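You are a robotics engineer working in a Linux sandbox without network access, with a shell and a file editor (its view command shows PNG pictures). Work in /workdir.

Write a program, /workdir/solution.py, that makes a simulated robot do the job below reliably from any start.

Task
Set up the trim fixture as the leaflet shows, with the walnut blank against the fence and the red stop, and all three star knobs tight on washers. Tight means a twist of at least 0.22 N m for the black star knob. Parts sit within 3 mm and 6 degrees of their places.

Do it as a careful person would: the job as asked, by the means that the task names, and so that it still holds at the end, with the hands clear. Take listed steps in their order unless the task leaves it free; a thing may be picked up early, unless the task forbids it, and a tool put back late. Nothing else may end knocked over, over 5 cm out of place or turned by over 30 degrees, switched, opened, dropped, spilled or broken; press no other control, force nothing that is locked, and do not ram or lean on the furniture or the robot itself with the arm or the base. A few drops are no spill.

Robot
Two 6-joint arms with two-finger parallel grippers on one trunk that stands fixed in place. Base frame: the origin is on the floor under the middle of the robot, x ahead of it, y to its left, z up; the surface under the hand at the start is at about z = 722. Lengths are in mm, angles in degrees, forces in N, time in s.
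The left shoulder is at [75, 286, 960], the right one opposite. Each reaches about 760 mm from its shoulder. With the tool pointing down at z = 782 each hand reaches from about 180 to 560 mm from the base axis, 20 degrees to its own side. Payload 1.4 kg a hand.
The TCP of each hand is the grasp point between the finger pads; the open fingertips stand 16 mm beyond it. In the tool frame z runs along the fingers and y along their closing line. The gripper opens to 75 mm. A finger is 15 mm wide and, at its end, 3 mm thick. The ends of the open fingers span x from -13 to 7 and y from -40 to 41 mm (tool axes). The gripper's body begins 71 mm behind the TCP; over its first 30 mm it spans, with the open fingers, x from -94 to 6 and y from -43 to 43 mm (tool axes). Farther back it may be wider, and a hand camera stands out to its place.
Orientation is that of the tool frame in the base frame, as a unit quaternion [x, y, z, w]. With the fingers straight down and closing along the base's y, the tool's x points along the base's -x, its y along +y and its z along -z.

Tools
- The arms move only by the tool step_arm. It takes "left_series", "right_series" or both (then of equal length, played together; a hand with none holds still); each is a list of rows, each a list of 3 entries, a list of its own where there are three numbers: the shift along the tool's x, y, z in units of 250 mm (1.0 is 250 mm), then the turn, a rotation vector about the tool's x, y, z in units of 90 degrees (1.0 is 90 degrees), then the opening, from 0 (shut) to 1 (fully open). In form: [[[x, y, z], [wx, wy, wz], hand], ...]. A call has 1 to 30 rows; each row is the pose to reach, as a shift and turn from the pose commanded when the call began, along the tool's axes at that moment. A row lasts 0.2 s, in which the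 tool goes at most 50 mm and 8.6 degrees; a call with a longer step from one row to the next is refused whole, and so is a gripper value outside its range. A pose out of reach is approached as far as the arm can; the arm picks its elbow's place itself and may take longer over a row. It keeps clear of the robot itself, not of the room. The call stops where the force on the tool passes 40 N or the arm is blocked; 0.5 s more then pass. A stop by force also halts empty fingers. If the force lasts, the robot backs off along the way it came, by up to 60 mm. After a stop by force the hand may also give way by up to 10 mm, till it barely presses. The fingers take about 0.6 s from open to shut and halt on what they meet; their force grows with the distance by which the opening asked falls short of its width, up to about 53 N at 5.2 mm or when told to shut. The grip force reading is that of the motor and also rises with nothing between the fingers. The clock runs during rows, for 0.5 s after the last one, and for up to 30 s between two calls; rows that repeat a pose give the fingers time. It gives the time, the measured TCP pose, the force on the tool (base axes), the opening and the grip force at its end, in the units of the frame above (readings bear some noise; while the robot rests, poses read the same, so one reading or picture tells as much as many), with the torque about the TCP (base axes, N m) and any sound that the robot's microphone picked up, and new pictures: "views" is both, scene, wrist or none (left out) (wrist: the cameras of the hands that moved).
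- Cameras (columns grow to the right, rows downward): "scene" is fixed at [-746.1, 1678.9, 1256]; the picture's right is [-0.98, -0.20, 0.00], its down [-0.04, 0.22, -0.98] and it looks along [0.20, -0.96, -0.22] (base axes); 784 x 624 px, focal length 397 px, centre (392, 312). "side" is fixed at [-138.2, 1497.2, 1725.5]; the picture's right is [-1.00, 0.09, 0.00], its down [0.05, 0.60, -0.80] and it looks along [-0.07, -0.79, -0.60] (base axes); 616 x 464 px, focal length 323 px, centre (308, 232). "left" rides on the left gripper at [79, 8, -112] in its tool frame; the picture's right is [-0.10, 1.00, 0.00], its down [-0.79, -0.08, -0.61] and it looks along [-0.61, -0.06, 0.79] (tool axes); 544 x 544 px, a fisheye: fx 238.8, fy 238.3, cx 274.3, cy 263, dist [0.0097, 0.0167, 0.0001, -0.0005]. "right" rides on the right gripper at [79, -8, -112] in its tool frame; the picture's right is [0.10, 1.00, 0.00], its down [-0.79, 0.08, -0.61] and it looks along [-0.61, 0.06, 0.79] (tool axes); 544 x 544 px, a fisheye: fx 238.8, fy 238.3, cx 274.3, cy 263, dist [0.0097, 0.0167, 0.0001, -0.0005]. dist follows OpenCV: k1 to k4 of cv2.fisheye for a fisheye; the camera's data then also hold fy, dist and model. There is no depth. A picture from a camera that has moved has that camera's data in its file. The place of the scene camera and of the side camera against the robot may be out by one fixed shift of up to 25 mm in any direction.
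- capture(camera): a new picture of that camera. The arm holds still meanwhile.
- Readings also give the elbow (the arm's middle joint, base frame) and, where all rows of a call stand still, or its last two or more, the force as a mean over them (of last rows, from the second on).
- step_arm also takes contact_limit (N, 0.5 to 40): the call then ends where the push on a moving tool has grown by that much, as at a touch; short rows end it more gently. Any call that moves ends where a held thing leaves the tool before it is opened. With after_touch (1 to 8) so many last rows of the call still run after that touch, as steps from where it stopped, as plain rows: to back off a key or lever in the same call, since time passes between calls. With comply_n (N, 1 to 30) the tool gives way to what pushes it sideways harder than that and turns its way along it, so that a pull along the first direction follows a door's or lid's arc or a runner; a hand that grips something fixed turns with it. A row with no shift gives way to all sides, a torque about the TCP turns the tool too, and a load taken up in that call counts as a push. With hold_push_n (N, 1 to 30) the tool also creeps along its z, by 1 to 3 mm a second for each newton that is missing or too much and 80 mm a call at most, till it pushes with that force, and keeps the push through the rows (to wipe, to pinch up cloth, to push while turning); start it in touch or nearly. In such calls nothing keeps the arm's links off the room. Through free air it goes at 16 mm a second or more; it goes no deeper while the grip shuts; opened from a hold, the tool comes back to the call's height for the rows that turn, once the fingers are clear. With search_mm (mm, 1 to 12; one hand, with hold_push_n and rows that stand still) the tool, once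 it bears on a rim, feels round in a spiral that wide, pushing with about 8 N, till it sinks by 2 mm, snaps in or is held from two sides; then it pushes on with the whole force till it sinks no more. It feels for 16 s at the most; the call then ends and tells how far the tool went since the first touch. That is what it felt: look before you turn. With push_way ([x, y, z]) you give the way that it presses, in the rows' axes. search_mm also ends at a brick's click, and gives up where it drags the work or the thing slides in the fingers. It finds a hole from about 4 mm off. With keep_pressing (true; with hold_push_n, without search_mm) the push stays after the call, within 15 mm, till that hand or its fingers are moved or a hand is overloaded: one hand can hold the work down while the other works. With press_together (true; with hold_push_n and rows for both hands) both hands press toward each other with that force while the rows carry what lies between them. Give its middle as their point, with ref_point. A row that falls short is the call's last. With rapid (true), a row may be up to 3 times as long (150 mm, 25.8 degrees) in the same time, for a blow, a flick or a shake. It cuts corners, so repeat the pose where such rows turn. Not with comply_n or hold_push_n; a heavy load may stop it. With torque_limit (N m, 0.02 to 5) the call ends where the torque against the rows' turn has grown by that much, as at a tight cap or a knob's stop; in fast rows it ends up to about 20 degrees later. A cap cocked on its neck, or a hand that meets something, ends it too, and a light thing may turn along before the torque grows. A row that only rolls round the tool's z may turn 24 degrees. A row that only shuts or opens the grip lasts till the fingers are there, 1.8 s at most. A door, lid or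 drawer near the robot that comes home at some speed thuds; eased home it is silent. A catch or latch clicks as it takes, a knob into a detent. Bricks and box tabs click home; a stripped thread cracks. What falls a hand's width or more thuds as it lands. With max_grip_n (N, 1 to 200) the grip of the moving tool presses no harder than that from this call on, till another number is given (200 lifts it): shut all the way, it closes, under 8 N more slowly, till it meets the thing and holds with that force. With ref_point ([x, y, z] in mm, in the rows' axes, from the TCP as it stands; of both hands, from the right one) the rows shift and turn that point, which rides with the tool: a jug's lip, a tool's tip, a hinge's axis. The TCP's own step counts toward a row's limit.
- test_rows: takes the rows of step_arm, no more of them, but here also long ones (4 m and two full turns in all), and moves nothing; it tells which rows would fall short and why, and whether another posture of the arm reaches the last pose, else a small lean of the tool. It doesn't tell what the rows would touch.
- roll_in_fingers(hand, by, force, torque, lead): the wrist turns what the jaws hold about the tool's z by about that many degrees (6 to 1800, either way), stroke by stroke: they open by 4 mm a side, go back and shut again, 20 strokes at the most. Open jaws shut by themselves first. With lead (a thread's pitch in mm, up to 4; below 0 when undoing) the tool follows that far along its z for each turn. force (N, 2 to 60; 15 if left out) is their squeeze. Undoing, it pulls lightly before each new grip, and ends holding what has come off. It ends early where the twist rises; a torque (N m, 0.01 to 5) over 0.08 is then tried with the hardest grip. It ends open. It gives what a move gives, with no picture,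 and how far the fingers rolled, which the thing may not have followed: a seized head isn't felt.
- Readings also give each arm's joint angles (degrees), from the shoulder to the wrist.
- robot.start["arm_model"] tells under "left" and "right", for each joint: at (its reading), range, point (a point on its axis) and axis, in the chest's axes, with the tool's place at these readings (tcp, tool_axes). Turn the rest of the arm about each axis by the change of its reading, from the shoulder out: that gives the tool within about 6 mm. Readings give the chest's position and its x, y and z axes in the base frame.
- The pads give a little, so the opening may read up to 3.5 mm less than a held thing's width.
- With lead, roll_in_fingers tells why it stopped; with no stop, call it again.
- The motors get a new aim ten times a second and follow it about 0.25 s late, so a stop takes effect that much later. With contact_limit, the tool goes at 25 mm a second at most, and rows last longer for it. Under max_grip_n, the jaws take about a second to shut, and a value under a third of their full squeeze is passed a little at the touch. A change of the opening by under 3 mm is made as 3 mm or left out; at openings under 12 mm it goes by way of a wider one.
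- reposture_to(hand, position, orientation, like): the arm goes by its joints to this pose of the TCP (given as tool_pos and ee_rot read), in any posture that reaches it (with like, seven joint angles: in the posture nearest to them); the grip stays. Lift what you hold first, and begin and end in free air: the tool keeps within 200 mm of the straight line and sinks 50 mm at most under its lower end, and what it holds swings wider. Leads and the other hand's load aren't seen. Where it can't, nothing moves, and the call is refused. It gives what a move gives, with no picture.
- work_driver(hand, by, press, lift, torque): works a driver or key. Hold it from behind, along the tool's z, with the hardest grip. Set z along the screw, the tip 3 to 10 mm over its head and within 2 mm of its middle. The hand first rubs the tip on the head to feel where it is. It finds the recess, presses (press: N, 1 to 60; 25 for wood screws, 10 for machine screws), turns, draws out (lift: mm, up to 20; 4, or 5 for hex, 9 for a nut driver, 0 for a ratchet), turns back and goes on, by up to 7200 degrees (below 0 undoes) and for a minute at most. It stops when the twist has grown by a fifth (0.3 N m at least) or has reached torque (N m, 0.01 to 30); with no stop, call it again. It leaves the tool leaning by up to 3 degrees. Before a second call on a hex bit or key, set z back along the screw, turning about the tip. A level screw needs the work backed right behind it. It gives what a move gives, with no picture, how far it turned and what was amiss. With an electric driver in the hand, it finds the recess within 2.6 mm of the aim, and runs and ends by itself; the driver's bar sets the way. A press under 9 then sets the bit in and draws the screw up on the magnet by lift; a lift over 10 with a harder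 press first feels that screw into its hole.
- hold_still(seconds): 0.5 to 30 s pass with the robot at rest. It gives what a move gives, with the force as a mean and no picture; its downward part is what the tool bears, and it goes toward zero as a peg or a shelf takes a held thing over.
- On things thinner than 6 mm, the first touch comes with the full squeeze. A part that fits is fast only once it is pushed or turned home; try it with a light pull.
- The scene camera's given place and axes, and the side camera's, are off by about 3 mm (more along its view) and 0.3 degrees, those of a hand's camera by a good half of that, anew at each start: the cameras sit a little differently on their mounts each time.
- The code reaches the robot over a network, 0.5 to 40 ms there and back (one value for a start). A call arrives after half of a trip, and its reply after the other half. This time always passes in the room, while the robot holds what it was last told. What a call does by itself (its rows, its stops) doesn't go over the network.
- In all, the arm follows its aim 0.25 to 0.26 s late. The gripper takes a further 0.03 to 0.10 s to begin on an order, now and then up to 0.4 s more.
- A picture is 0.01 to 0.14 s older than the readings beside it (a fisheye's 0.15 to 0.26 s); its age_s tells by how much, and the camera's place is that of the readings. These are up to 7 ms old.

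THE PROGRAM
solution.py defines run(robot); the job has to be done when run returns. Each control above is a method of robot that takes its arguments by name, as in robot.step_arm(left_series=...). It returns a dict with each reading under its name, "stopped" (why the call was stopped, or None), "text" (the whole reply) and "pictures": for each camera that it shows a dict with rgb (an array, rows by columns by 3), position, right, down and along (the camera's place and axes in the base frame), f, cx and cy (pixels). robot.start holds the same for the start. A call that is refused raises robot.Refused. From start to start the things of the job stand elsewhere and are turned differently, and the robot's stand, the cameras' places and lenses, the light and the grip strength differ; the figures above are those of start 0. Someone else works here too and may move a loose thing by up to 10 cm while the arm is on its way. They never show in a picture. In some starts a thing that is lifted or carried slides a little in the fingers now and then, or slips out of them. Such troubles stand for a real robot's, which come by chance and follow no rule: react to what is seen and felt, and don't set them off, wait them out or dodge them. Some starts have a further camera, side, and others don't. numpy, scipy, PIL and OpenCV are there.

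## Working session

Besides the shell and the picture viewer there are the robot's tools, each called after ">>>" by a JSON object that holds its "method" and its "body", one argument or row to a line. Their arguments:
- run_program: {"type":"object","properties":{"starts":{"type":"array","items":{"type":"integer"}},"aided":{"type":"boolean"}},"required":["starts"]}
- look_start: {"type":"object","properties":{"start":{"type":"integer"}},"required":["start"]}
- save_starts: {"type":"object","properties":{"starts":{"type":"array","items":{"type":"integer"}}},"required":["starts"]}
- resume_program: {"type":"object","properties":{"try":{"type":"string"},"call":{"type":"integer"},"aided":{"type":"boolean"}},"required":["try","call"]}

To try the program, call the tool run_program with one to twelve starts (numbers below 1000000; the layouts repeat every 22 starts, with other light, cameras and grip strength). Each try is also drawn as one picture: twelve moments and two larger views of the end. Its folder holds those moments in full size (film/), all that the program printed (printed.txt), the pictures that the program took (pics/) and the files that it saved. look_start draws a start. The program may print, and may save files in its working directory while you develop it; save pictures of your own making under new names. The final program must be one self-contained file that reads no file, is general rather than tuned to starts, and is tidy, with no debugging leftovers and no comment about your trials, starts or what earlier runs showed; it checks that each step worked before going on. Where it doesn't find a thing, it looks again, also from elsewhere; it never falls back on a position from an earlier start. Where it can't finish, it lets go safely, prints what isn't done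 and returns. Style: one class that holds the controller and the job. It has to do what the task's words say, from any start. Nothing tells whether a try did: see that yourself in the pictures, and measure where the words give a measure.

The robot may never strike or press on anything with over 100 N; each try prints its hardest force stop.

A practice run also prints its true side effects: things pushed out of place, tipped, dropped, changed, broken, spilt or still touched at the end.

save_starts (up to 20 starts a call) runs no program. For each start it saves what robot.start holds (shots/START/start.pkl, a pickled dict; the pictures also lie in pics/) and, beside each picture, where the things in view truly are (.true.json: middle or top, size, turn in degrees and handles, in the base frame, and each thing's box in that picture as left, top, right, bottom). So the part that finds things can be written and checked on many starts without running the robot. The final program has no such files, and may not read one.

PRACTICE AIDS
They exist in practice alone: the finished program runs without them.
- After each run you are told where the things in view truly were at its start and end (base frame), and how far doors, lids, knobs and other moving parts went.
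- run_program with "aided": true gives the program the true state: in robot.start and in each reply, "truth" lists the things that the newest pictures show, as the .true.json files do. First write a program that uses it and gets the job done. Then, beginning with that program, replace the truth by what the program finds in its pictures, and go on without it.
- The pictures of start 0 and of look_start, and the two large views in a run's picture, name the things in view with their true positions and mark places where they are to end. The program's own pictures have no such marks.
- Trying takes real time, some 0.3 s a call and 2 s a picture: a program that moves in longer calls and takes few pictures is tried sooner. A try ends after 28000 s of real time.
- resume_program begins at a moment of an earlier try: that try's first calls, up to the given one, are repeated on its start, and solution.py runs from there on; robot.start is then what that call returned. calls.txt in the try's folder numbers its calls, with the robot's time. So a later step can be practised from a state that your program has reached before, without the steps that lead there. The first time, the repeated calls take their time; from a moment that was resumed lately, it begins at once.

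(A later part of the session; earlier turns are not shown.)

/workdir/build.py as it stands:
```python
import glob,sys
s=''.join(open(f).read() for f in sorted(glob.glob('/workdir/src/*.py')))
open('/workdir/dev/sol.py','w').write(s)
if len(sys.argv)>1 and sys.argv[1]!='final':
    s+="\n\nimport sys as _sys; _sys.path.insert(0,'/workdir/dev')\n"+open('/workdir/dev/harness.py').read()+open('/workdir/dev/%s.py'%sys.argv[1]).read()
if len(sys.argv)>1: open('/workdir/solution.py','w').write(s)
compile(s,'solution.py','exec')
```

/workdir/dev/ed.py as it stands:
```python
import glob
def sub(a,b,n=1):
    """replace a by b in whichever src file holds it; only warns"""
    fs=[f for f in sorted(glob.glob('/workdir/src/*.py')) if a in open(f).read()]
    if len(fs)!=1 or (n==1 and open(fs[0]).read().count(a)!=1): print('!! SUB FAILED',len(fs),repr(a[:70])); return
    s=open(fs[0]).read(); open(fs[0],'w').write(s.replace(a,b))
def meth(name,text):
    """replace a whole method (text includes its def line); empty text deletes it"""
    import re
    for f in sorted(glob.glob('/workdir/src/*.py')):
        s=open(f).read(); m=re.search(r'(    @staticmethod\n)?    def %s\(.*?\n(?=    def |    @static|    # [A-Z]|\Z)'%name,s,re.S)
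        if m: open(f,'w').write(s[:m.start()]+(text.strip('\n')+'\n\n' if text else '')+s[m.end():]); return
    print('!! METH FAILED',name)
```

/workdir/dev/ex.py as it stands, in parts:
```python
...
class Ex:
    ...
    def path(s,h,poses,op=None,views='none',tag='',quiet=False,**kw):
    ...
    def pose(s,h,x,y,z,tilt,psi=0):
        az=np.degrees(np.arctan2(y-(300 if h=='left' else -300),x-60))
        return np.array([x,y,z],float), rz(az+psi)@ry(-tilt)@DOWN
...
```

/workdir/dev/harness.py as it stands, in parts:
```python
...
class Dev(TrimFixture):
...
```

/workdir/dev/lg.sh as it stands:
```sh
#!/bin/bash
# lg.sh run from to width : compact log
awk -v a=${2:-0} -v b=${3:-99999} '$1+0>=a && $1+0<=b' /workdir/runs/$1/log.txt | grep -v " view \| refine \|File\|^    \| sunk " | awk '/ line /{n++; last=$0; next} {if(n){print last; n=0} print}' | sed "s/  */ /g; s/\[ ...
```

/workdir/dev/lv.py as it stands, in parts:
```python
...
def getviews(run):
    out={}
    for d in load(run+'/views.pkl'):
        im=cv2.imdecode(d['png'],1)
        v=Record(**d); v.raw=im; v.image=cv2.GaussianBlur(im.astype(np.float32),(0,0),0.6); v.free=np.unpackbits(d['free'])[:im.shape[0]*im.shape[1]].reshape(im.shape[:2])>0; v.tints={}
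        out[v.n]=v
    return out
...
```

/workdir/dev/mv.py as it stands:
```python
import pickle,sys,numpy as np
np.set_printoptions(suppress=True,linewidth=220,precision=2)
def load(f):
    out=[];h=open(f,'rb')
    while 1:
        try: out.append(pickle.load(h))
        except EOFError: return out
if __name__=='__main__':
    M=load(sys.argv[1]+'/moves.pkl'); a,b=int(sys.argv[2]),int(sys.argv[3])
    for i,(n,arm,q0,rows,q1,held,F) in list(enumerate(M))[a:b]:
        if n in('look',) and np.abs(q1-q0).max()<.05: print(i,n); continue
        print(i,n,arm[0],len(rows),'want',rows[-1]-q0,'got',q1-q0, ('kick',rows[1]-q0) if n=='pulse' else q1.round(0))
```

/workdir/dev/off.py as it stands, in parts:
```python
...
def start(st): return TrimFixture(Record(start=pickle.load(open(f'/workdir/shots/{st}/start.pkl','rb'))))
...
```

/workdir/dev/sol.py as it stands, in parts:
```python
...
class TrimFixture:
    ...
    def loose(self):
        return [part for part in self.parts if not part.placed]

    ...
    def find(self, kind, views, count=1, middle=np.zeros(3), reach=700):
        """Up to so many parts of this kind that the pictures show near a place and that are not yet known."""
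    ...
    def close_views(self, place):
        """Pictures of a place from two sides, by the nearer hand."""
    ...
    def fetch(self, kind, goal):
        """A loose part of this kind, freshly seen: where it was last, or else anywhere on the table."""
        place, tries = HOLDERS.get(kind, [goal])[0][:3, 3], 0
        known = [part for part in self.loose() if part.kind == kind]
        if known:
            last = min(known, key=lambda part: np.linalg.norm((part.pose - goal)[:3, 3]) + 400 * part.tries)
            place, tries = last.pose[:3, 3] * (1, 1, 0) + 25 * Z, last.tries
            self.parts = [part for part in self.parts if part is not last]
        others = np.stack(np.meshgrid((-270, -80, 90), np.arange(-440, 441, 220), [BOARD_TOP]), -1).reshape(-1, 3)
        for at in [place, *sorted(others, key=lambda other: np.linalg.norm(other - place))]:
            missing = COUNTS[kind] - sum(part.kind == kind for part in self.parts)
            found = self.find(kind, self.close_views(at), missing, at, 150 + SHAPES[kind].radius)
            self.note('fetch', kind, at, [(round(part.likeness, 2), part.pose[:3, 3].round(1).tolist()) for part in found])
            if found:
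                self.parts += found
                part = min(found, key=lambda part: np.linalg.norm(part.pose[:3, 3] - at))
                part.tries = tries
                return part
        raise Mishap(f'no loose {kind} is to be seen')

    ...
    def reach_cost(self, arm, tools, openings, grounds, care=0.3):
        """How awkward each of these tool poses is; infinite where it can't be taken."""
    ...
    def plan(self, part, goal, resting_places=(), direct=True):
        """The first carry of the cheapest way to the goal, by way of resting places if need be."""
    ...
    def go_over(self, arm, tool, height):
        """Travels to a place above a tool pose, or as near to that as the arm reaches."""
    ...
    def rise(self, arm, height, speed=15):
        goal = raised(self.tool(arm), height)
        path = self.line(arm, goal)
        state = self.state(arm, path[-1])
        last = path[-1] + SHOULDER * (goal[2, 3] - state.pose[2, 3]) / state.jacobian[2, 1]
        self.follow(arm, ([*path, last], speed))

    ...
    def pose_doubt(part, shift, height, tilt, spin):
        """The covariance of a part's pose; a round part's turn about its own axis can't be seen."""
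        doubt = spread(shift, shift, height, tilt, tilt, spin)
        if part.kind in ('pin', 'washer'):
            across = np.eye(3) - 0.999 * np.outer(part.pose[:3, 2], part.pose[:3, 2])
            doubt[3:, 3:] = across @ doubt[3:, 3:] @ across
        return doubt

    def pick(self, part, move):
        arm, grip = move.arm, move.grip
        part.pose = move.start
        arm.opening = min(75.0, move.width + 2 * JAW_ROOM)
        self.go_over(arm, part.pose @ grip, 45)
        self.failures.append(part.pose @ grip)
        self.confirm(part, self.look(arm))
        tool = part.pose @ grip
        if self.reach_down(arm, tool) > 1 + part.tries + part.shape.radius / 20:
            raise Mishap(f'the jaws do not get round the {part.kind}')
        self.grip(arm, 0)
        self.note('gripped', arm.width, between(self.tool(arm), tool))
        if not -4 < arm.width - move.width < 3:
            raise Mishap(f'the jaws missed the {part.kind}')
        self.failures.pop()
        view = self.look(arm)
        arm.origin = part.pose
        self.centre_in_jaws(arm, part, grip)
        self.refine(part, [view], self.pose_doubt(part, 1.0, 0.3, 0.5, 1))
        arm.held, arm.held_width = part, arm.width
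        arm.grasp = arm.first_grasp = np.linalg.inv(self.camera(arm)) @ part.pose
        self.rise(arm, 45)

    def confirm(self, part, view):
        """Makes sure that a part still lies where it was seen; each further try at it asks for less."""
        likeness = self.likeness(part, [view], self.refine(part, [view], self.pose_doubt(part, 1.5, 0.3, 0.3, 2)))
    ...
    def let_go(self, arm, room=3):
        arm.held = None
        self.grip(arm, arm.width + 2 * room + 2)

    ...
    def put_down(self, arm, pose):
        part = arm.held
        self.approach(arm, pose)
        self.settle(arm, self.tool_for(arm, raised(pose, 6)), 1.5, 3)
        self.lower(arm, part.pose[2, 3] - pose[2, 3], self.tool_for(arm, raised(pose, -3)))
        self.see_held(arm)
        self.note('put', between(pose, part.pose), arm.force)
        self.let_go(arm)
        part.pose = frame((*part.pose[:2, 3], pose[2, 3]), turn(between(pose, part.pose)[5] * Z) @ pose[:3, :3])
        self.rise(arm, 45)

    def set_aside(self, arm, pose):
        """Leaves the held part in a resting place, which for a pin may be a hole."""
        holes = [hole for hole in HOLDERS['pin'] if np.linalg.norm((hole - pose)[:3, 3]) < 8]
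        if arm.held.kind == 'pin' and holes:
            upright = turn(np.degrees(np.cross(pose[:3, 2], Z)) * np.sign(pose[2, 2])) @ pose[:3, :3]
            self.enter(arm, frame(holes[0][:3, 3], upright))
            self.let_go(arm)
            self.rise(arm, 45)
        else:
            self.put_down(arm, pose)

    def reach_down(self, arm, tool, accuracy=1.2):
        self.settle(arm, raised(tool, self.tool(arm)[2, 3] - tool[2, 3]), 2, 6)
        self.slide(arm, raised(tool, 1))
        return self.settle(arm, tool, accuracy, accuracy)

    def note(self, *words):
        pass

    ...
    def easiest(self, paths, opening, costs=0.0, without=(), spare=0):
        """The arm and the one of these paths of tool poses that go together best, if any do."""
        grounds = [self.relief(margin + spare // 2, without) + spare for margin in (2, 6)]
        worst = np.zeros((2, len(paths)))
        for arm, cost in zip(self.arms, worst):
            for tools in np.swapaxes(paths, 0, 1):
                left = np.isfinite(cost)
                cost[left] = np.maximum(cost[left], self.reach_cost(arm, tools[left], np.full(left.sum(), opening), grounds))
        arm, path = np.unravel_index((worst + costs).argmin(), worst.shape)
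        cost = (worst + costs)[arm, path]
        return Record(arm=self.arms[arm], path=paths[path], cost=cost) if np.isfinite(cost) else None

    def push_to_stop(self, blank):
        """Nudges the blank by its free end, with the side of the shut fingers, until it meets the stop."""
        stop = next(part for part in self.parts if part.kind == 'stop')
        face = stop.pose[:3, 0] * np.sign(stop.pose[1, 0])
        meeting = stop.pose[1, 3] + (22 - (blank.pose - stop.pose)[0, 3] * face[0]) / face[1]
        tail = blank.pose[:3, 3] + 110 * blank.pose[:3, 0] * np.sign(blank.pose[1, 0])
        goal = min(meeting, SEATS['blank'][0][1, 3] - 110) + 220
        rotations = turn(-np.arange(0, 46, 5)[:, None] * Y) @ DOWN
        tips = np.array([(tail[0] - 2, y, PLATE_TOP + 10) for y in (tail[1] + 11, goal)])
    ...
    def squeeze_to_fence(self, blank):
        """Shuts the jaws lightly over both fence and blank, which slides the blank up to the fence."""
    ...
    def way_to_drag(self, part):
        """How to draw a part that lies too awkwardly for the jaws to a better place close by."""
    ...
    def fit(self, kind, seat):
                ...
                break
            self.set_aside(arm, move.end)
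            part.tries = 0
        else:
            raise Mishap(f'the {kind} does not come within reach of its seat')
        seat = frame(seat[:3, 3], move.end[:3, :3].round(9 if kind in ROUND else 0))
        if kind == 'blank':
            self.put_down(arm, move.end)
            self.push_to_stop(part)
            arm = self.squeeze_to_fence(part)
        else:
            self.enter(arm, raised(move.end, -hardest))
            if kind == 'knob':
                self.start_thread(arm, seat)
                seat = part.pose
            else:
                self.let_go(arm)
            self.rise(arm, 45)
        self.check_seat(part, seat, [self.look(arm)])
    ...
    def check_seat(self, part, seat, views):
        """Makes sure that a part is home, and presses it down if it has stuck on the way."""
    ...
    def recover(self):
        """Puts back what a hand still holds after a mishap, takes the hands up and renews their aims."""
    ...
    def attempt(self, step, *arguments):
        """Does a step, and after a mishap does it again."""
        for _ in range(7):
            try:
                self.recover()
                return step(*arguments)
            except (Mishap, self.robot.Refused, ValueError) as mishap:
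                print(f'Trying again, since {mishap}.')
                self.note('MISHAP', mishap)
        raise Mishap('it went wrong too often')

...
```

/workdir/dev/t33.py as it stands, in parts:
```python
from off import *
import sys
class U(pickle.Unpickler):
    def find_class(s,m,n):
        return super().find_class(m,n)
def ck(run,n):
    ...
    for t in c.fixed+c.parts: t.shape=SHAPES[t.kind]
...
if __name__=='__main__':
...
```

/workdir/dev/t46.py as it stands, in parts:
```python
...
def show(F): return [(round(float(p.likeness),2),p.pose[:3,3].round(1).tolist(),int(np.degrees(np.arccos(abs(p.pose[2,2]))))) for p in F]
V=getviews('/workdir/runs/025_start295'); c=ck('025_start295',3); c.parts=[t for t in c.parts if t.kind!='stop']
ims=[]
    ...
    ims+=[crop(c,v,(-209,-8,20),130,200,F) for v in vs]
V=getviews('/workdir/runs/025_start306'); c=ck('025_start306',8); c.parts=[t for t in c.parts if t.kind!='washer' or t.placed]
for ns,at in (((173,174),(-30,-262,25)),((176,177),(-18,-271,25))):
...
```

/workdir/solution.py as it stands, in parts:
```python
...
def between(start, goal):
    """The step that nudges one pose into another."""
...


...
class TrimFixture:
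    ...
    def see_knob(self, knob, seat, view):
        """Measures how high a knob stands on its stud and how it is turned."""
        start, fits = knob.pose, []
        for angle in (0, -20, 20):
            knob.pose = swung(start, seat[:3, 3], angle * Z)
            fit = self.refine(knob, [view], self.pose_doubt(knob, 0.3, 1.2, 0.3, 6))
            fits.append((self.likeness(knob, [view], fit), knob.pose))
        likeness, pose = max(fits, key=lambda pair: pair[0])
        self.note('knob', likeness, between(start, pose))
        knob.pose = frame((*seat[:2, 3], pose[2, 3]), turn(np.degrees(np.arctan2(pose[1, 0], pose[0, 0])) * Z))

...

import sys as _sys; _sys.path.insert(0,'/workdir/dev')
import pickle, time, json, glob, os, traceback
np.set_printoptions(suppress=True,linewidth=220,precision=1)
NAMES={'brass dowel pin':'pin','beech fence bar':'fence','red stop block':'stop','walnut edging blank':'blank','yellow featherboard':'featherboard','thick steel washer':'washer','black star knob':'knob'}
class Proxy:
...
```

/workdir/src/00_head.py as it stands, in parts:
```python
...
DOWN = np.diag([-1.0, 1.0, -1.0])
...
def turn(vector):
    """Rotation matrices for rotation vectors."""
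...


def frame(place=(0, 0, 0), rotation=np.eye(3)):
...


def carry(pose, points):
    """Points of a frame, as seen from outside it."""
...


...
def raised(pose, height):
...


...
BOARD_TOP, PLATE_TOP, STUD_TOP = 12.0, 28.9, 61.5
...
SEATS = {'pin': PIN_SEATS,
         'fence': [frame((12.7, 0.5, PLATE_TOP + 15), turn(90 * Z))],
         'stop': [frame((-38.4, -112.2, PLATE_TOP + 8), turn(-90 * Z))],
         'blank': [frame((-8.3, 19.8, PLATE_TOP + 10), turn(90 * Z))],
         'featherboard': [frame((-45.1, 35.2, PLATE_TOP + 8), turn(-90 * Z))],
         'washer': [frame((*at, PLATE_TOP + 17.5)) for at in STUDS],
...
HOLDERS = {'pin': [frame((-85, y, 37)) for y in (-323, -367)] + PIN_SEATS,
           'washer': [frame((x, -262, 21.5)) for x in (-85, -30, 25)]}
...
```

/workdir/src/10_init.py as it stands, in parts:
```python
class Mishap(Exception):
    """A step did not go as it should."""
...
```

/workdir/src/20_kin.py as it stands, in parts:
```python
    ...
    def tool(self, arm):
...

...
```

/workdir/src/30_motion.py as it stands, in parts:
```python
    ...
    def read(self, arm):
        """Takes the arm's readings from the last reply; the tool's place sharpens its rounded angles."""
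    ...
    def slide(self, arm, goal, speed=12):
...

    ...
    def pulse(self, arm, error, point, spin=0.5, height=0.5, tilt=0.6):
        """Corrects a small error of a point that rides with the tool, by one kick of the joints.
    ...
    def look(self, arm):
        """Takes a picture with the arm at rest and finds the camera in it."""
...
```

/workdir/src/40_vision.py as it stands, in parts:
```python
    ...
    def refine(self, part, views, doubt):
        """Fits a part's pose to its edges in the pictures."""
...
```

View /tmp/a.png

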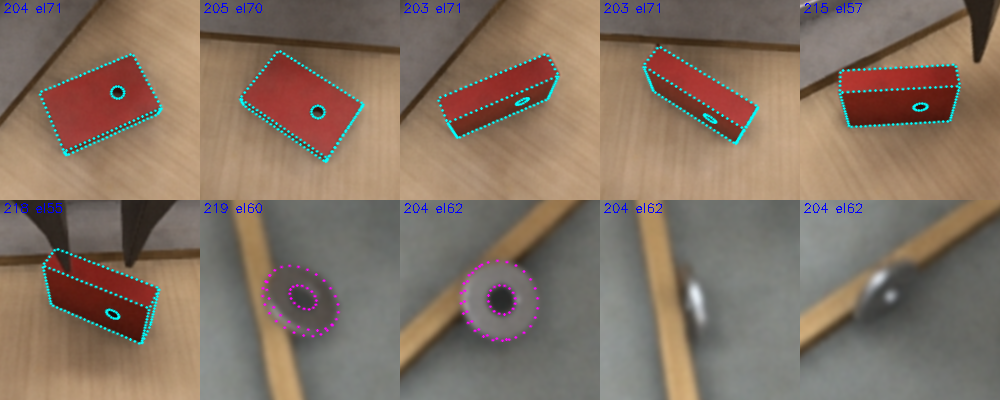

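```bash
cd /workdir/dev; export OMP_NUM_THREADS=1 OPENBLAS_NUM_THREADS=1; cat > t47.py <<'E'
from t33 import *
from lv import getviews
np.set_printoptions(precision=2)
def pl(c,p,goal):
    t0=time.time(); m=c.plan(p,goal)
    if m: print('plan',m.arm.name,round(m.cost,1),'strain',round(m.strain,1),'st',m.station,'w',m.width,'z',(m.start@m.grip)[:3,2],(m.end@m.grip)[:3,2],'end',m.end[:3,3],m.end[:3,2],'%.1fs'%(time.time()-t0))
    else: print('no plan')
    t0=time.time(); w=c.way_to_drag(p)
    if w: print('drag',w.arm.name,round(w.cost,1),w.path[0][:3,3],w.path[-1][:3,3],w.path[0][:3,2],'%.1fs'%(time.time()-t0))
    else: print('no drag')
V=getviews('/workdir/runs/025_start295'); c=ck('025_start295',3); c.parts=[t for t in c.parts if t.kind!='stop']
F=c.find('stop',[V[126],V[127]],1,np.array((-209,-8,25)),190); c.parts+=F; pl(c,F[0],raised(SEATS['stop'][0],2))
V=getviews('/workdir/runs/025_start306'); c=ck('025_start306',8); c.parts=[t for t in c.parts if t.kind!='washer' or t.placed]
F=c.find('washer',[V[173],V[174]],1,np.array((-30,-262,25)),160); c.parts+=F; pl(c,F[0],raised(SEATS['washer'][2],5))
E
python3 t47.py; cat t30.py
```

```text
plan left 18.5 strain 7.2 st 12 w 70 z [-0.5   0.28 -0.82] [ 0.41 -0.71 -0.57] end [-210.  -190.     7.8] [0. 0. 1.] 6.5s
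drag left 0.0 [-213.06  -11.9    59.84] [-213.06  -56.9    59.84] [ 0.  0. -1.] 2.5s
plan right 8.4 strain 3.2 st 1 w 24 z [ 0.13  0.1  -0.99] [ 0.37  0.21 -0.91] end [ -51.4 -112.2   51.4] [0. 0. 1.] 0.6s
drag right 4.1 [ -17.88 -278.7    37.19] [ -50.21 -292.1    37.19] [ 0.04 -0.08 -1.  ] 6.0s
from t25 import *
import sys
def dd(c,w): return 'none' if not w else '%s c%.1f sh%s tilt%d roll%d'%(w.arm.name[0],w.cost,(w.path[-1]-w.path[0])[:2,3].round().astype(int).tolist(),np.degrees(np.arccos(-w.path[0][2,2])),np.degrees(np.arcsin(w.path[0][2,1])))
def take(c,p,goal,direct):
    o=[]
    for drags in range(5):
        t0=time.time(); m=c.plan(p,goal,(),direct); o.append(desc(c,m)+(' s%.1f'%m.strain if m else '')+' %.0fs'%(time.time()-t0))
        if m and m.strain<5+2*drags: break
        t0=time.time(); w=c.way_to_drag(p) if drags<4 else None; o.append('DRAG '+dd(c,w)+' %.0fs'%(time.time()-t0))
        if not w: break
        p.pose=frame((w.path[-1]-w.path[0])[:3,3])@p.pose
    return ' > '.join(o)
for st in map(int,sys.argv[1:]):
    c=world(st); g=lambda k:[t for t in c.parts if t.kind==k][0]; s=g('stop'); goal=raised(SEAT['stop'],2)
    c.fixed.append(c.new_thing('fence',SEATS['fence'][0])); m=c.plan(s,goal); c.fixed.pop()
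    print(st,'stop', 'ok '+desc(c,m) if m and m.strain<=4 else take(c,s,goal,False))
    for k in ('pin','fence','stop','blank'): put(c,k)
    print('   fb',take(c,g('featherboard'),raised(SEAT['featherboard'],19),True),flush=True)
```

```bash
cd /workdir/dev; ls e*.py; tail -n 20 e7.py 2>/dev/null; sed -n 452,460p ../runs/025_start295/calls.txt | cut -c1-150;  sed -n 640,648p ../runs/025_start306/calls.txt | cut -c1-150
```

```text
e1.py
e2.py
e3.py
e5.py
e6.py
e7.py
ed.py
edges.py
ex.py
    part=c.fetch('stop',SEATS['stop'][0]); way=c.way_to_drag(part)
    c.note('DRAG', way.arm.name, way.cost, way.path[0][:3, 3], way.path[-1][:3, 3], way.path[0][:3, 2])
    arm,start,end=way.arm,way.path[0],way.path[-1]
    arm.opening=0.0
    c.go_over(arm,start,30); c.confirm(part,c.look(arm)); c.reach_down(arm,raised(start,1),2); c.look(arm); c.note('down',between(start,c.tool(arm)),arm.force,tk(c,part.pose[:3,3],'stop'))
    push=8*(0.4*unit((end-start)[:3,3])-Z)
    first=c.inverse(arm,start,arm.joints)[0]
    rows=np.array([first]*4+c.rows_along(arm,[first,*c.line(arm,end,start)],4))
    states=c.state(arm,rows)
    rows+=c.torques(states,carry(states.pose,(0,0,16)),push)/STIFFNESS*np.minimum(1,np.arange(1,len(rows)+1)/4)[:,None]
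    for a,b in((0,1),(1,2),(2,4),(4,10),(10,16),(16,22)):
        c.play(arm,rows[a:b]); c.look(arm); c.note('rows',b,between(start,c.tool(arm)),arm.force,tk(c,part.pose[:3,3],'stop'))
        robot.capture(camera='scene')
    c.play(arm,[arm.joints]*2); c.rise(arm,80)
    q=arm.joints
    far=c.forward(arm,q).pose.copy(); far[2,3]+=100
    c.send(arm,[far]); 
    for k in range(3):
        c.send(arm,[frame((40,15,0))@arm.aim]); c.note(c.reply['text'][:500].replace('\n',' | '),arm.joints,between(arm.aim,c.forward(arm,arm.joints).pose))
    c.send(arm,[frame((-40,-15,0))@arm.aim]);c.send(arm,[frame((-40,-15,0))@arm.aim]);c.send(arm,[far,far]); c.note(list(c.reply),between(arm.aim,c.forward(arm,arm.joints).pose))
452 1101.8 s step_arm
453 1102.5 s reposture_to
454 1103.5 s hold_still
455 1104.2 s reposture_to
456 1105.2 s hold_still
457 1109.1 s step_arm
458 1109.8 s step_arm
459 1112.7 s step_arm
460 1113.5 s step_arm
640 1143.9 s step_arm
641 1144.7 s reposture_to
642 1145.7 s hold_still
643 1146.4 s reposture_to
644 1147.5 s hold_still
645 1150.9 s step_arm
646 1151.6 s step_arm
647 1154.7 s step_arm
648 1155.4 s step_arm
```

```bash
cd /workdir; cat > /tmp/e.py <<'E'
from ed import *
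meth('push_to_stop','''
    def free_end(self, blank):
        """The middle of the blank's free end, and the y that it has once the other end meets the stop."""
        stop = next(part for part in self.parts if part.kind == 'stop')
        face = stop.pose[:3, 0] * np.sign(stop.pose[1, 0])
        meeting = stop.pose[1, 3] + (22 - (blank.pose - stop.pose)[0, 3] * face[0]) / face[1]
        tail = blank.pose[:3, 3] + 110 * blank.pose[:3, 0] * np.sign(blank.pose[1, 0])
        return tail, min(meeting, SEATS['blank'][0][1, 3] - 110) + 220

    def push_to_stop(self, blank):
        """Nudges the blank by its free end, with the side of the shut fingers, until it meets the stop."""
        tail, goal = self.free_end(blank)
        across = min(tail[0] - 2, SEATS['blank'][0][0, 3] - 6)
        rotations = turn(-np.arange(0, 51, 5)[:, None] * Y) @ DOWN
        tips = np.array([(across, y, PLATE_TOP + 10) for y in (tail[1] + 11, goal)])
        way = self.easiest(frame(tips - 16 * rotations[:, None, :, 2], rotations[:, None]), 0, without=[blank])
        if not way:
            raise Mishap('neither hand can push the blank')
        arm = way.arm
        arm.opening = 0.0
        self.go_over(arm, way.path[0], 35)
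        self.refine(blank, [self.look(arm)], self.pose_doubt(blank, 1.5, 0.3, 0.3, 1))
        self.reach_down(arm, way.path[0], 1.5)
        if tail[1] > goal + 3:
            self.slide(arm, frame(8 * Y) @ way.path[1], 4)
        aim = goal + 5
        for _ in range(6):
            for _ in range(8):
                tip = carry(self.tool(arm), 16 * Z)
                if tip[1] < aim + 0.3:
                    break
                self.pulse(arm, np.r_[0, max(-2, aim - tip[1]), np.zeros(4)], tip, 0.1, 0.3, 0.1)
            blank.pose = frame(min(0, tip[1] - 3.5 - tail[1]) * Y) @ blank.pose
            self.pulse(arm, np.r_[0, 5.5, np.zeros(4)], tip, 0.1, 0.3, 0.1)
            self.refine(blank, [self.look(arm)], self.pose_doubt(blank, 1.5, 0.3, 0.3, 1))
            tail = self.free_end(blank)[0]
            self.note('pushed', tip, aim, tail, goal)
            if tail[1] < goal + 0.6:
                break
            aim = tip[1] - np.clip(tail[1] - goal - 0.3, 0.5, 1.3)
        self.rise(arm, 45)
''')
sub('''        self.let_go(arm)
        self.rise(arm, 45)
        return arm

    def way_to_press''','''        self.let_go(arm)
        self.rise(arm, 45)

    def butt_up(self, blank, seat):
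        """Brings the blank up to the stop and the fence in turn until it meets both; gives pictures of it."""
        for _ in range(4):
            self.push_to_stop(blank)
            self.squeeze_to_fence(blank)
            views = self.close_views(seat[:3, 3])
            misfit = self.misfit(blank, seat, views)
            tail, goal = self.free_end(blank)
            if misfit > 8 or tail[1] < goal + 1.4:
                break
        return views

    def way_to_press''')
sub('''            self.push_to_stop(part)
            arm = self.squeeze_to_fence(part)
''','''            views = self.butt_up(part, seat)
''')
sub('''            self.rise(arm, 45)
        self.check_seat(part, seat, [self.look(arm)])
''','''            self.rise(arm, 45)
            views = [self.look(arm)]
        self.check_seat(part, seat, views)
''')
sub('''        place, tries = HOLDERS.get(kind, [goal])[0][:3, 3], 0
        known = [part for part in self.loose() if part.kind == kind]
        if known:
            last = min(known, key=lambda part: np.linalg.norm((part.pose - goal)[:3, 3]) + 400 * part.tries)
            place, tries = last.pose[:3, 3] * (1, 1, 0) + 25 * Z, last.tries
            self.parts = [part for part in self.parts if part is not last]
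''','''        places, tries = [holder[:3, 3] for holder in HOLDERS.get(kind, ())[:1]], 0
        known = [part for part in self.loose() if part.kind == kind]
        if known:
            last = min(known, key=lambda part: np.linalg.norm((part.pose - goal)[:3, 3]) + 400 * part.tries)
            places, tries = [last.pose[:3, 3] * (1, 1, 0) + 25 * Z] + places, last.tries
            self.parts = [part for part in self.parts if part is not last]
        places = places or [goal[:3, 3]]
''')
sub('''        for at in [place, *sorted(others, key=lambda other: np.linalg.norm(other - place))]:
''','''        for at in places + sorted(others, key=lambda other: np.linalg.norm(other - places[0])):
''')
E
PYTHONPATH=dev python3 /tmp/e.py; python3 build.py; cd dev; cat > t48.py <<'E'
from t33 import *
for f in sorted(glob.glob('/workdir/runs/02[245]*/ck_5.pkl')):
    run=f.split('/')[-2]; c=ck(run,5); b=[t for t in c.parts if t.kind=='blank'][0]
    tail,goal=c.free_end(b); R=turn(-np.arange(0,51,5)[:,None]*Y)@DOWN
    tips=np.array([(-14.3,y,PLATE_TOP+10) for y in (tail[1]+13,goal)])
    w=c.easiest(frame(tips-16*R[:,None,:,2],R[:,None]),0,without=[b])
    print(int(run[9:])%22,'%.1f'%(tail[1]-goal),(w.arm.name[0],round(float(w.cost),1),int(round(np.degrees(np.arccos(-w.path[0][2,2]))))) if w else None,end='; ')
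E
OMP_NUM_THREADS=1 OPENBLAS_NUM_THREADS=1 python3 t48.py
```

```text
0 -0.6 ('l', 1.7, 45); 1 0.8 ('l', 1.7, 45); 2 0.4 ('l', 1.7, 45); 3 0.1 ('l', 1.7, 45); 5 -1.6 ('l', 1.7, 45); 8 -1.7 ('l', 2.3, 40); 9 -0.3 ('l', 1.7, 45); 11 0.3 ('l', 1.7, 45); 12 0.7 ('l', 1.7, 45); 14 0.5 ('l', 2.3, 40); 18 0.4 ('l', 2.3, 40); 5 0.8 ('l', 1.7, 45); 6 0.8 ('l', 1.7, 45); 8 0.2 ('l', 1.7, 45); 10 0.4 ('l', 2.3, 40); 13 0.4 ('l', 1.7, 45); 15 0.9 ('l', 1.7, 45); 16 0.9 ('l', 1.7, 45); 17 0.4 ('l', 1.7, 45); 19 1.1 ('l', 2.3, 40); 21 0.7 ('l', 1.7, 45); 7 -0.2 ('l', 1.7, 45); 14 1.3 ('l', 1.7, 45); 0 0.2 ('l', 2.3, 40); 1 0.5 ('l', 1.7, 45); 2 1.6 ('l', 1.7, 45); 3 0.8 ('l', 1.7, 45); 11 0.9 ('l', 1.7, 45); 12 -0.7 ('l', 2.3, 40); 14 1.2 ('l', 1.7, 45); 19 0.7 ('l', 1.7, 45); 20 2.0 ('l', 2.3, 40); 
```

```bash
cd /workdir; cat > dev/e8.py <<'E'
def run(robot):
    t=robot.start['time']
    src,n,st=('025_start306',5,306) if abs(t-887)<8 else ('025_start306',8,306) if abs(t-1144)<8 else ('025_start295',3,295)
    c=Dev(robot,'/workdir/runs/%s/ck_%d.pkl'%(src,n)); c.st=st; c.failures=[]
    for a in c.arms: c.read(a); a.opening=a.width; a.held=None
    try:
        if n==5:
            c.recover(); b=[p for p in c.parts if p.kind=='blank'][0]; seat=frame(SEATS['blank'][0][:3,3],b.pose[:3,:3].round())
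            c.check_seat(b,seat,c.butt_up(b,seat))
        elif n==8: c.attempt(c.fit,'washer',SEATS['washer'][2])
        else: c.attempt(c.fit,'stop',SEATS['stop'][0])
    except Exception: c.note(traceback.format_exc()); print(traceback.format_exc()[-200:])
    c.note('END t=%.0f real=%.0f cpu=%.0f'%(c.reply['time'],time.time()-c.t0,time.process_time()))
E
python3 build.py e8
```

```text
(no output)
```

>>> {"method": "resume_program", "body": {
  "try": "025_start306",
  "call": 502,
  "aided": true
}}

```text
start 306: the program ran to its end; ended at 952 s after 40 calls; force stops 0; side effects: none; picture: runs/027_start306/film.png
truly, at the start (base frame, mm): brass dowel pin middle [460.0, -183.0, 759.0], turned -90.0 degrees; brass dowel pin middle [460.0, -227.0, 759.0], turned -90.0 degrees; beech fence bar middle [545.0, 345.0, 749.0], turned 0.0 degrees; red stop block middle [637.0, -48.0, 742.0], turned 52.0 degrees; walnut edging blank middle [502.0, 387.0, 744.0], turned 176.0 degrees; yellow featherboard middle [547.0, 548.0, 741.0], turned -59.0 degrees; thick steel washer middle [460.0, -122.0, 743.0], turned -90.0 degrees; thick steel washer middle [515.0, -122.0, 743.0], turned -90.0 degrees; thick steel washer middle [570.0, -122.0, 743.0], turned -90.0 degrees; black star knob middle [394.0, -99.0, 746.0], turned 33.0 degrees; black star knob middle [536.0, -282.0, 739.0], turned 141.0 degrees; black star knob middle [578.0, -195.0, 746.0], turned 68.0 degrees; studded fixture plate middle [510.0, 140.0, 759.0], turned -90.0 degrees; fixture parts board middle [545.0, 140.0, 735.0], turned -90.0 degrees
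truly, at the end (base frame, mm): brass dowel pin middle [558.0, 240.0, 764.0], turned -60.0 degrees; brass dowel pin middle [558.0, 40.0, 764.0], turned -45.0 degrees; beech fence bar middle [558.0, 140.0, 766.0], turned -90.0 degrees; red stop block middle [507.0, 28.0, 759.0], turned -90.0 degrees; walnut edging blank middle [537.0, 160.0, 761.0], turned 90.0 degrees; yellow featherboard middle [547.0, 549.0, 741.0], turned -59.0 degrees; thick steel washer middle [460.0, -122.0, 743.0], turned -90.0 degrees; thick steel washer middle [515.0, -122.0, 743.0], turned -90.0 degrees; thick steel washer middle [570.0, -122.0, 743.0], turned -90.0 degrees; black star knob middle [394.0, -99.0, 746.0], turned 33.0 degrees; black star knob middle [536.0, -282.0, 739.0], turned 141.0 degrees; black star knob middle [578.0, -195.0, 746.0], turned 68.0 degrees; studded fixture plate middle [510.0, 140.0, 759.0], turned -90.0 degrees; fixture parts board middle [545.0, 140.0, 735.0], turned -90.0 degrees; trim fixture leaflet middle [820.0, 140.0, 855.0], turned -90.0 degrees
```

>>> {"method": "resume_program", "body": {
  "try": "025_start306",
  "call": 640,
  "aided": true
}}

```text
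start 306: the program ran to its end; ended at 1198 s after 34 calls; force stops 0; side effects: none; picture: runs/028_start306/film.png
truly, at the start (base frame, mm): brass dowel pin middle [460.0, -183.0, 759.0], turned -90.0 degrees; brass dowel pin middle [460.0, -227.0, 759.0], turned -90.0 degrees; beech fence bar middle [545.0, 345.0, 749.0], turned 0.0 degrees; red stop block middle [637.0, -48.0, 742.0], turned 52.0 degrees; walnut edging blank middle [502.0, 387.0, 744.0], turned 176.0 degrees; yellow featherboard middle [547.0, 548.0, 741.0], turned -59.0 degrees; thick steel washer middle [460.0, -122.0, 743.0], turned -90.0 degrees; thick steel washer middle [515.0, -122.0, 743.0], turned -90.0 degrees; thick steel washer middle [570.0, -122.0, 743.0], turned -90.0 degrees; black star knob middle [394.0, -99.0, 746.0], turned 33.0 degrees; black star knob middle [536.0, -282.0, 739.0], turned 141.0 degrees; black star knob middle [578.0, -195.0, 746.0], turned 68.0 degrees; studded fixture plate middle [510.0, 140.0, 759.0], turned -90.0 degrees; fixture parts board middle [545.0, 140.0, 735.0], turned -90.0 degrees
truly, at the end (base frame, mm): brass dowel pin middle [558.0, 240.0, 764.0], turned -60.0 degrees; brass dowel pin middle [558.0, 40.0, 764.0], turned -45.0 degrees; beech fence bar middle [557.0, 140.0, 766.0], turned -90.0 degrees; red stop block middle [507.0, 28.0, 759.0], turned -90.0 degrees; walnut edging blank middle [536.0, 162.0, 761.0], turned 90.0 degrees; yellow featherboard middle [500.0, 176.0, 759.0], turned -90.0 degrees; thick steel washer middle [485.0, 220.0, 768.0], turned -75.0 degrees; thick steel washer middle [494.0, 28.0, 768.0], turned -5.0 degrees; thick steel washer middle [485.0, 130.0, 768.0], turned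 -63.0 degrees; black star knob middle [394.0, -99.0, 746.0], turned 33.0 degrees; black star knob middle [578.0, -195.0, 746.0], turned 68.0 degrees; studded fixture plate middle [510.0, 140.0, 759.0], turned -90.0 degrees; fixture parts board middle [545.0, 140.0, 735.0], turned -90.0 degrees; trim fixture leaflet middle [820.0, 140.0, 855.0], turned -90.0 degrees
```

>>> {"method": "resume_program", "body": {
  "try": "025_start295",
  "call": 456,
  "aided": true
}}

```text
start 295: the program ran to its end; ended at 1105 s after 7 calls; force stops 2, the hardest at 40 N; side effects: none; picture: runs/029_start295/film.png
truly, at the start (base frame, mm): brass dowel pin middle [460.0, -133.0, 759.0], turned -90.0 degrees; brass dowel pin middle [460.0, -177.0, 759.0], turned -90.0 degrees; beech fence bar middle [545.0, 395.0, 749.0], turned 0.0 degrees; red stop block middle [678.0, -9.0, 742.0], turned -16.0 degrees; walnut edging blank middle [545.0, 455.0, 744.0], turned 0.0 degrees; yellow featherboard middle [640.0, 524.0, 742.0], turned -176.0 degrees; thick steel washer middle [460.0, -72.0, 743.0], turned -90.0 degrees; thick steel washer middle [515.0, -72.0, 743.0], turned -90.0 degrees; thick steel washer middle [570.0, -72.0, 743.0], turned -90.0 degrees; black star knob middle [394.0, -44.0, 746.0], turned -88.0 degrees; black star knob middle [551.0, -204.0, 746.0], turned -44.0 degrees; black star knob middle [638.0, -88.0, 746.0], turned -24.0 degrees; studded fixture plate middle [510.0, 190.0, 759.0], turned -90.0 degrees; fixture parts board middle [545.0, 190.0, 735.0], turned -90.0 degrees
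truly, at the end (base frame, mm): brass dowel pin middle [558.0, 290.0, 764.0], turned -45.0 degrees; brass dowel pin middle [558.0, 90.0, 764.0], turned -76.0 degrees; beech fence bar middle [558.0, 190.0, 766.0], turned -90.0 degrees; red stop block middle [336.0, 182.0, 744.0], turned -80.0 degrees; walnut edging blank middle [493.0, 462.0, 744.0], turned 0.0 degrees; yellow featherboard middle [640.0, 524.0, 742.0], turned -176.0 degrees; thick steel washer middle [460.0, -72.0, 743.0], turned -90.0 degrees; thick steel washer middle [515.0, -72.0, 743.0], turned -90.0 degrees; thick steel washer middle [570.0, -72.0, 743.0], turned -90.0 degrees; black star knob middle [394.0, -44.0, 746.0], turned -88.0 degrees; black star knob middle [551.0, -204.0, 746.0], turned -44.0 degrees; black star knob middle [638.0, -88.0, 746.0], turned -24.0 degrees; studded fixture plate middle [510.0, 190.0, 759.0], turned -90.0 degrees; fixture parts board middle [545.0, 190.0, 735.0], turned -90.0 degrees
Trying again, since row 1 steps farther than a row can; nothing moved.
Trying again, since row 1 steps farther than a row can; nothing moved.
Trying again, since row 1 steps farther than a row can; nothing moved.
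Trying again, since row 1 steps farther than a row can; nothing moved.
Trying again, since row 1 steps farther than a row can; nothing moved.
Trying again, since row 1 steps farther than a row can; nothing moved.
Trying again, since row 1 steps farther than a row can; nothing moved.
SEATS['stop'][0])
          ~~~~~~~~~^^^^^^^^^^^^^^^^^^^^^^^^^^^^^^^
  File "solution.py", line 1768, in attempt
    raise Mishap('it went wrong too often')
<run_path>.Mishap: it went wrong too often
```

```bash
cd /workdir; sed -i 's/a.opening=a.width; a.held=None/a.opening=a.width; a.held=None; a.aim=c.forward(a,a.joints).pose/' dev/e8.py; python3 build.py e8; bash dev/lg.sh 027_start306 | grep -v "hover\|fetch"; bash dev/lg.sh 028_start306
```

```text
518 pushed [-14.9 134.9 38. ] 134.8 [-6.9 131.2 39.1] 129.8
525 pushed [-16.5 133.9 37.6] 133.81 [-6. 131. 38.8] 129.8
531 pushed [-16.6 133.1 37.7] 133.03 [-5.7 129.6 38.7] 129.8
536 squeezed 41.9
542 SEAT blank 0.76 [-0.2 0.6 0.7 0.1 -1.1 -0. ]
542 seat-truth 2 [-8.5 20.4 39.6] ([-8, 20, 39], 90, 0)
542 SEAT blank 0.76 [-0.2 0.6 0.7 0.1 -1.1 -0. ]
542 seat-truth 2 [-8.5 20.4 39.6] ([-8, 20, 39], 90, 0)
542 END t=952 real=55 cpu=2
648 fetch washer [-30.4 -261.9 25. ] [((0.42), [-20.4, -272.2, 19.5])]
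648 PLAN washer right 8.29 3.11 1
650 hover washer 0.47
650 hover-truth [-20.1 -272. 19.4] ([-20, -272, 19], -104, 27)
652 gripped 21.7 [-2.9 -1.9 -0.9 -0.3 0.5 -0. ]
654 lean 0.0 5
668 line 3 [0.3 0.2 0. -0. 0.1 0.5] 6.44
671 entered [0.6 0.5 -12.1 -0. -0.3 0.1] [0.3 -0.2 0. ]
674 SEAT washer 0.44 [0. -0. 0.1 0.3 -0.7 0. ]
674 seat-truth 1 [-51.4 -112.2 46.5] ([-51, -112, 46], -5, 0)
674 END t=1198 real=82 cpu=2
```

>>> {"method": "resume_program", "body": {
  "try": "025_start295",
  "call": 456,
  "aided": true
}}

```text
start 295: the program ran to its end; ended at 1254 s after 76 calls; force stops 0; side effects: none; picture: runs/030_start295/film.png
truly, at the start (base frame, mm): brass dowel pin middle [460.0, -133.0, 759.0], turned -90.0 degrees; brass dowel pin middle [460.0, -177.0, 759.0], turned -90.0 degrees; beech fence bar middle [545.0, 395.0, 749.0], turned 0.0 degrees; red stop block middle [678.0, -9.0, 742.0], turned -16.0 degrees; walnut edging blank middle [545.0, 455.0, 744.0], turned 0.0 degrees; yellow featherboard middle [640.0, 524.0, 742.0], turned -176.0 degrees; thick steel washer middle [460.0, -72.0, 743.0], turned -90.0 degrees; thick steel washer middle [515.0, -72.0, 743.0], turned -90.0 degrees; thick steel washer middle [570.0, -72.0, 743.0], turned -90.0 degrees; black star knob middle [394.0, -44.0, 746.0], turned -88.0 degrees; black star knob middle [551.0, -204.0, 746.0], turned -44.0 degrees; black star knob middle [638.0, -88.0, 746.0], turned -24.0 degrees; studded fixture plate middle [510.0, 190.0, 759.0], turned -90.0 degrees; fixture parts board middle [545.0, 190.0, 735.0], turned -90.0 degrees
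truly, at the end (base frame, mm): brass dowel pin middle [558.0, 290.0, 764.0], turned -45.0 degrees; brass dowel pin middle [558.0, 90.0, 764.0], turned -76.0 degrees; beech fence bar middle [558.0, 190.0, 766.0], turned -90.0 degrees; red stop block middle [507.0, 78.0, 759.0], turned -90.0 degrees; walnut edging blank middle [493.0, 462.0, 744.0], turned 0.0 degrees; yellow featherboard middle [640.0, 524.0, 742.0], turned -176.0 degrees; thick steel washer middle [460.0, -72.0, 743.0], turned -90.0 degrees; thick steel washer middle [515.0, -72.0, 743.0], turned -90.0 degrees; thick steel washer middle [570.0, -72.0, 743.0], turned -90.0 degrees; black star knob middle [394.0, -44.0, 746.0], turned -88.0 degrees; black star knob middle [551.0, -204.0, 746.0], turned -44.0 degrees; black star knob middle [638.0, -88.0, 746.0], turned -24.0 degrees; studded fixture plate middle [510.0, 190.0, 759.0], turned -90.0 degrees; fixture parts board middle [545.0, 190.0, 735.0], turned -90.0 degrees; trim fixture leaflet middle [820.0, 190.0, 855.0], turned -90.0 degrees
```

```bash
cd /workdir; bash dev/lg.sh 030_start295 0 9999 150
```

```text
443 fetch stop [-209.8 -8.6 25. ] [((0.65), [-208.4, -7.6, 22.1])]
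443 PLAN stop left 20.72 3.01 71
445 hover stop 0.55
445 hover-truth [-208.5 -8.6 22.3] ([-209, -8, 22], -80, 90)
450 gripped 69.5 [-0.6 0. 0.6 0.2 0.2 -0.1]
454 SLID
457 put [-1.3 2.1 1.7 0.5 0.4 0.1] [-0.9 -0.6 4. ]
463 fetch stop [-211.3 -7.9 25. ] [((0.55), [-209.4, -7.4, 22.9])]
463 PLAN stop left 14.41 4.72 60
465 hover stop 0.36
465 hover-truth [-209.3 -7.4 23. ] ([-209, -8, 22], -140, 90)
467 gripped 69.7 [0.2 -0.5 -0.2 0.1 -0.1 -0.2]
471 SLID
475 put [0. -4.3 1.4 -0.8 -0.4 -0.9] [0.2 0.9 1.7]
481 fetch stop [-210. -14.3 25. ] [((0.57), [-213.3, -12.5, 8.7])]
481 PLAN stop left 4.4 0.61 1
483 hover stop 0.75
483 hover-truth [-213.7 -12.6 8.9] ([-213, -13, 8], -60, 0)
488 gripped 43.0 [0.9 -0.9 0.2 -0.1 -0.1 -0. ]
490 lean 0.0 2
502 line 2 [0.1 0.4 0. 0.3 0. 0.2] 3.31
507 entered [-0.4 0.3 -31.2 -0.2 -0.2 -0. ] [-2.1 0.9 -0.3]
510 SEAT stop 0.82 [-0.2 0.2 0.5 -0.2 -0.5 -0.1]
510 seat-truth 1 [-38.6 -112. 37.4] ([-38, -112, 37], -90, 0)
510 END t=1254 real=152 cpu=16
```

```bash
cd /workdir/dev; cat > t49.py <<'E'
import glob,re,numpy as np
fin=[];free=[];z=[]
for d in sorted(glob.glob('/workdir/runs/02[45]_start*')):
    L=[l for l in open(d+'/log.txt') if ' stroke ' in l or 'SEAT knob' in l or 'seat-truth' in l]
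    for a,b,c in zip(L,L[1:],L[2:]):
        if ' stroke ' in a:
            v=[float(x) for x in a.split('stroke')[1].split('[')[0].split()]
            if 'SEAT' in b: fin.append(v[4]); z.append(float(c.split("'TRUE', [")[1].split(']')[0].split(',')[2]) if 'TRUE' in c else np.nan)
            elif v[2]>61.5: free.append(v[4])
print(len(fin),np.percentile(fin,[0,10,50,90,100]),len(free),np.percentile(free,[0,1,10,50,90,99,100]),np.unique(z,return_counts=True))
E
python3 t49.py
```

```text
60 [0.51  0.52  0.58  0.672 0.84 ] 801 [-0.04 -0.02  0.01  0.04  0.07  0.1   0.12] (array([60.]), array([60]))
```

```bash
cd /workdir; cat > /tmp/e.py <<'E'
from ed import *
sub("except (Mishap, self.robot.Refused, ValueError) as mishap:","except (Mishap, self.robot.Refused, ValueError, cv2.error) as mishap:")
sub('''                left = np.isfinite(cost)
                cost[left] = np.maximum(cost[left], self.reach_cost(arm, tools[left], np.full(left.sum(), opening), grounds))
''','''                left = np.isfinite(cost)
                openings = np.full(left.sum(), opening)
                cost[left] = np.maximum(cost[left], self.reach_cost(arm, tools[left], openings, grounds))
''')
E
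PYTHONPATH=dev python3 /tmp/e.py
cat > build.py <<'E'
import glob,sys,re
s=''.join(open(f).read() for f in sorted(glob.glob('/workdir/src/*.py')))
open('/workdir/dev/sol.py','w').write(s)
if len(sys.argv)>1 and sys.argv[1]!='final':
    s+="\n\nimport sys as _sys; _sys.path.insert(0,'/workdir/dev')\n"+open('/workdir/dev/harness.py').read()+open('/workdir/dev/%s.py'%sys.argv[1]).read()
elif len(sys.argv)>1:
    s=re.sub(r'    def (note|mark)\(.*\n        pass\n\n?','',s)
    s=re.sub(r'(?m)^ +self\.(note|mark)\(.*\n','',s)
    s=re.sub(r'\n{4,}','\n\n\n',s).replace('\n\n\n    ','\n\n    ')
if len(sys.argv)>1: open('/workdir/solution.py','w').write(s)
compile(s,'solution.py','exec')
E
python3 build.py final; wc solution.py; awk 'length>120{print FNR": "length}' solution.py; grep -n "note(\|mark(\|open(\|truth" solution.py; python3 -m pyflakes solution.py 2>&1 | head; tail -32 solution.py
python3 - <<'E'
import ast,re
s=open('/workdir/solution.py').read(); t=ast.parse(s)
names=[n.name for n in ast.walk(t) if isinstance(n,ast.FunctionDef)]+[x.id for n in t.body if isinstance(n,ast.Assign) for g in n.targets for x in ast.walk(g) if isinstance(x,ast.Name)]
print('unused:',[n for n in names if len(re.findall(r'\b%s\b'%n,s))<2])
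for f in ast.walk(t):
    if isinstance(f,ast.FunctionDef):
        st={x.id for x in ast.walk(f) if isinstance(x,ast.Name) and isinstance(x.ctx,ast.Store)}|{a.arg for a in f.args.args}; ld={x.id for x in ast.walk(f) if isinstance(x,ast.Name) and isinstance(x.ctx,ast.Load)}
        if st-ld-{'_'}: print(f.name,st-ld-{'_'})
E
```

```text
 1770 11567 95525 solution.py
python3.13: No module named pyflakes
        """Does a step, and after a mishap does it again."""
        for _ in range(7):
            try:
                self.recover()
                return step(*arguments)
            except (Mishap, self.robot.Refused, ValueError, cv2.error) as mishap:
                print(f'Trying again, since {mishap}.')
        raise Mishap('it went wrong too often')

    def work(self):
        steps = [(kind, seat) for kind in SEATS for seat in SEATS[kind]]
        try:
            self.attempt(self.survey)
            self.attempt(self.make_handy, 'stop')
            while steps:
                kind, seat = steps[0]
                part = self.attempt(self.fit, kind, seat)
                if kind == 'knob':
                    self.attempt(self.tighten, part, seat)
                steps.pop(0)
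            print('The trim fixture is set up.')
        except Mishap as mishap:
            print(f'Gave up, since {mishap}. Not done: {", ".join(kind for kind, _ in steps)}.')
        for arm in self.arms:
            try:
                self.attempt(self.park, arm)
            except Mishap:
                print(f'The {arm.name} hand could not be taken clear.')


def run(robot):
    TrimFixture(robot).work()
unused: ['__init__', 'on_level']
see_knob {'likeness'}
```

```bash
cd /workdir; grep -l on_level dev/*.py | head; cat > /tmp/e.py <<'E'
from ed import *
meth('on_level','')
sub('''        likeness, pose = max(fits, key=lambda pair: pair[0])
        self.note('knob', likeness, between(start, pose))
''','''        _, pose = max(fits, key=lambda pair: pair[0])
        self.note('knob', max(pair[0] for pair in fits), between(start, pose))
''')
E
PYTHONPATH=dev python3 /tmp/e.py; python3 build.py final; cp solution.py final_v1.py; grep -n -A3 "def rays" solution.py | head -5; grep -n "self.rays" solution.py
```

```text
dev/sol.py
541:    def rays(view, pixels):
542-        flat = (pixels - view.centre) / view.focal
543-        angle = radius = np.hypot(flat[..., 0], flat[..., 1]) + 1e-9
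544-        for _ in range(6):
```

```bash
cd /workdir; cat > /tmp/e.py <<'E'
from ed import *
meth('rays','')
E
PYTHONPATH=dev python3 /tmp/e.py; python3 build.py final; cp solution.py final_v1.py; sed -n 528,545p solution.py; python3 - <<'E'
import ast,re
s=open('/workdir/solution.py').read(); t=ast.parse(s)
names=[n.name for n in ast.walk(t) if isinstance(n,ast.FunctionDef)]+[x.id for n in t.body if isinstance(n,ast.Assign) for g in n.targets for x in ast.walk(g) if isinstance(x,ast.Name)]
print('unused:',[n for n in names if len(re.findall(r'\b%s\b'%n,s))<2])
print('missing:',set(re.findall(r'self\.(\w+)\(',s))-set(names))
E
```

```text
        return view

    # Pictures

    @staticmethod
    def project(view, points):
        local = (points - view.pose[:3, 3]) @ view.pose[:3, :3]
        across = np.hypot(local[..., 0], local[..., 1]) + 1e-9
        angle = np.minimum(np.arctan2(across, local[..., 2]), 1.8)
        radius = angle * np.polyval(view.lens, angle ** 2)
        return local[..., :2] * (radius / across)[..., None] * view.focal + view.centre

    @staticmethod
    def sample(image, pixels):
        grid = pixels.reshape(len(pixels), -1, 2).astype(np.float32)
        values = cv2.remap(image, grid, None, cv2.INTER_LINEAR, borderMode=cv2.BORDER_CONSTANT)
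        return values.reshape(pixels.shape[:-1] + image.shape[2:])

unused: ['__init__']
missing: set()
```

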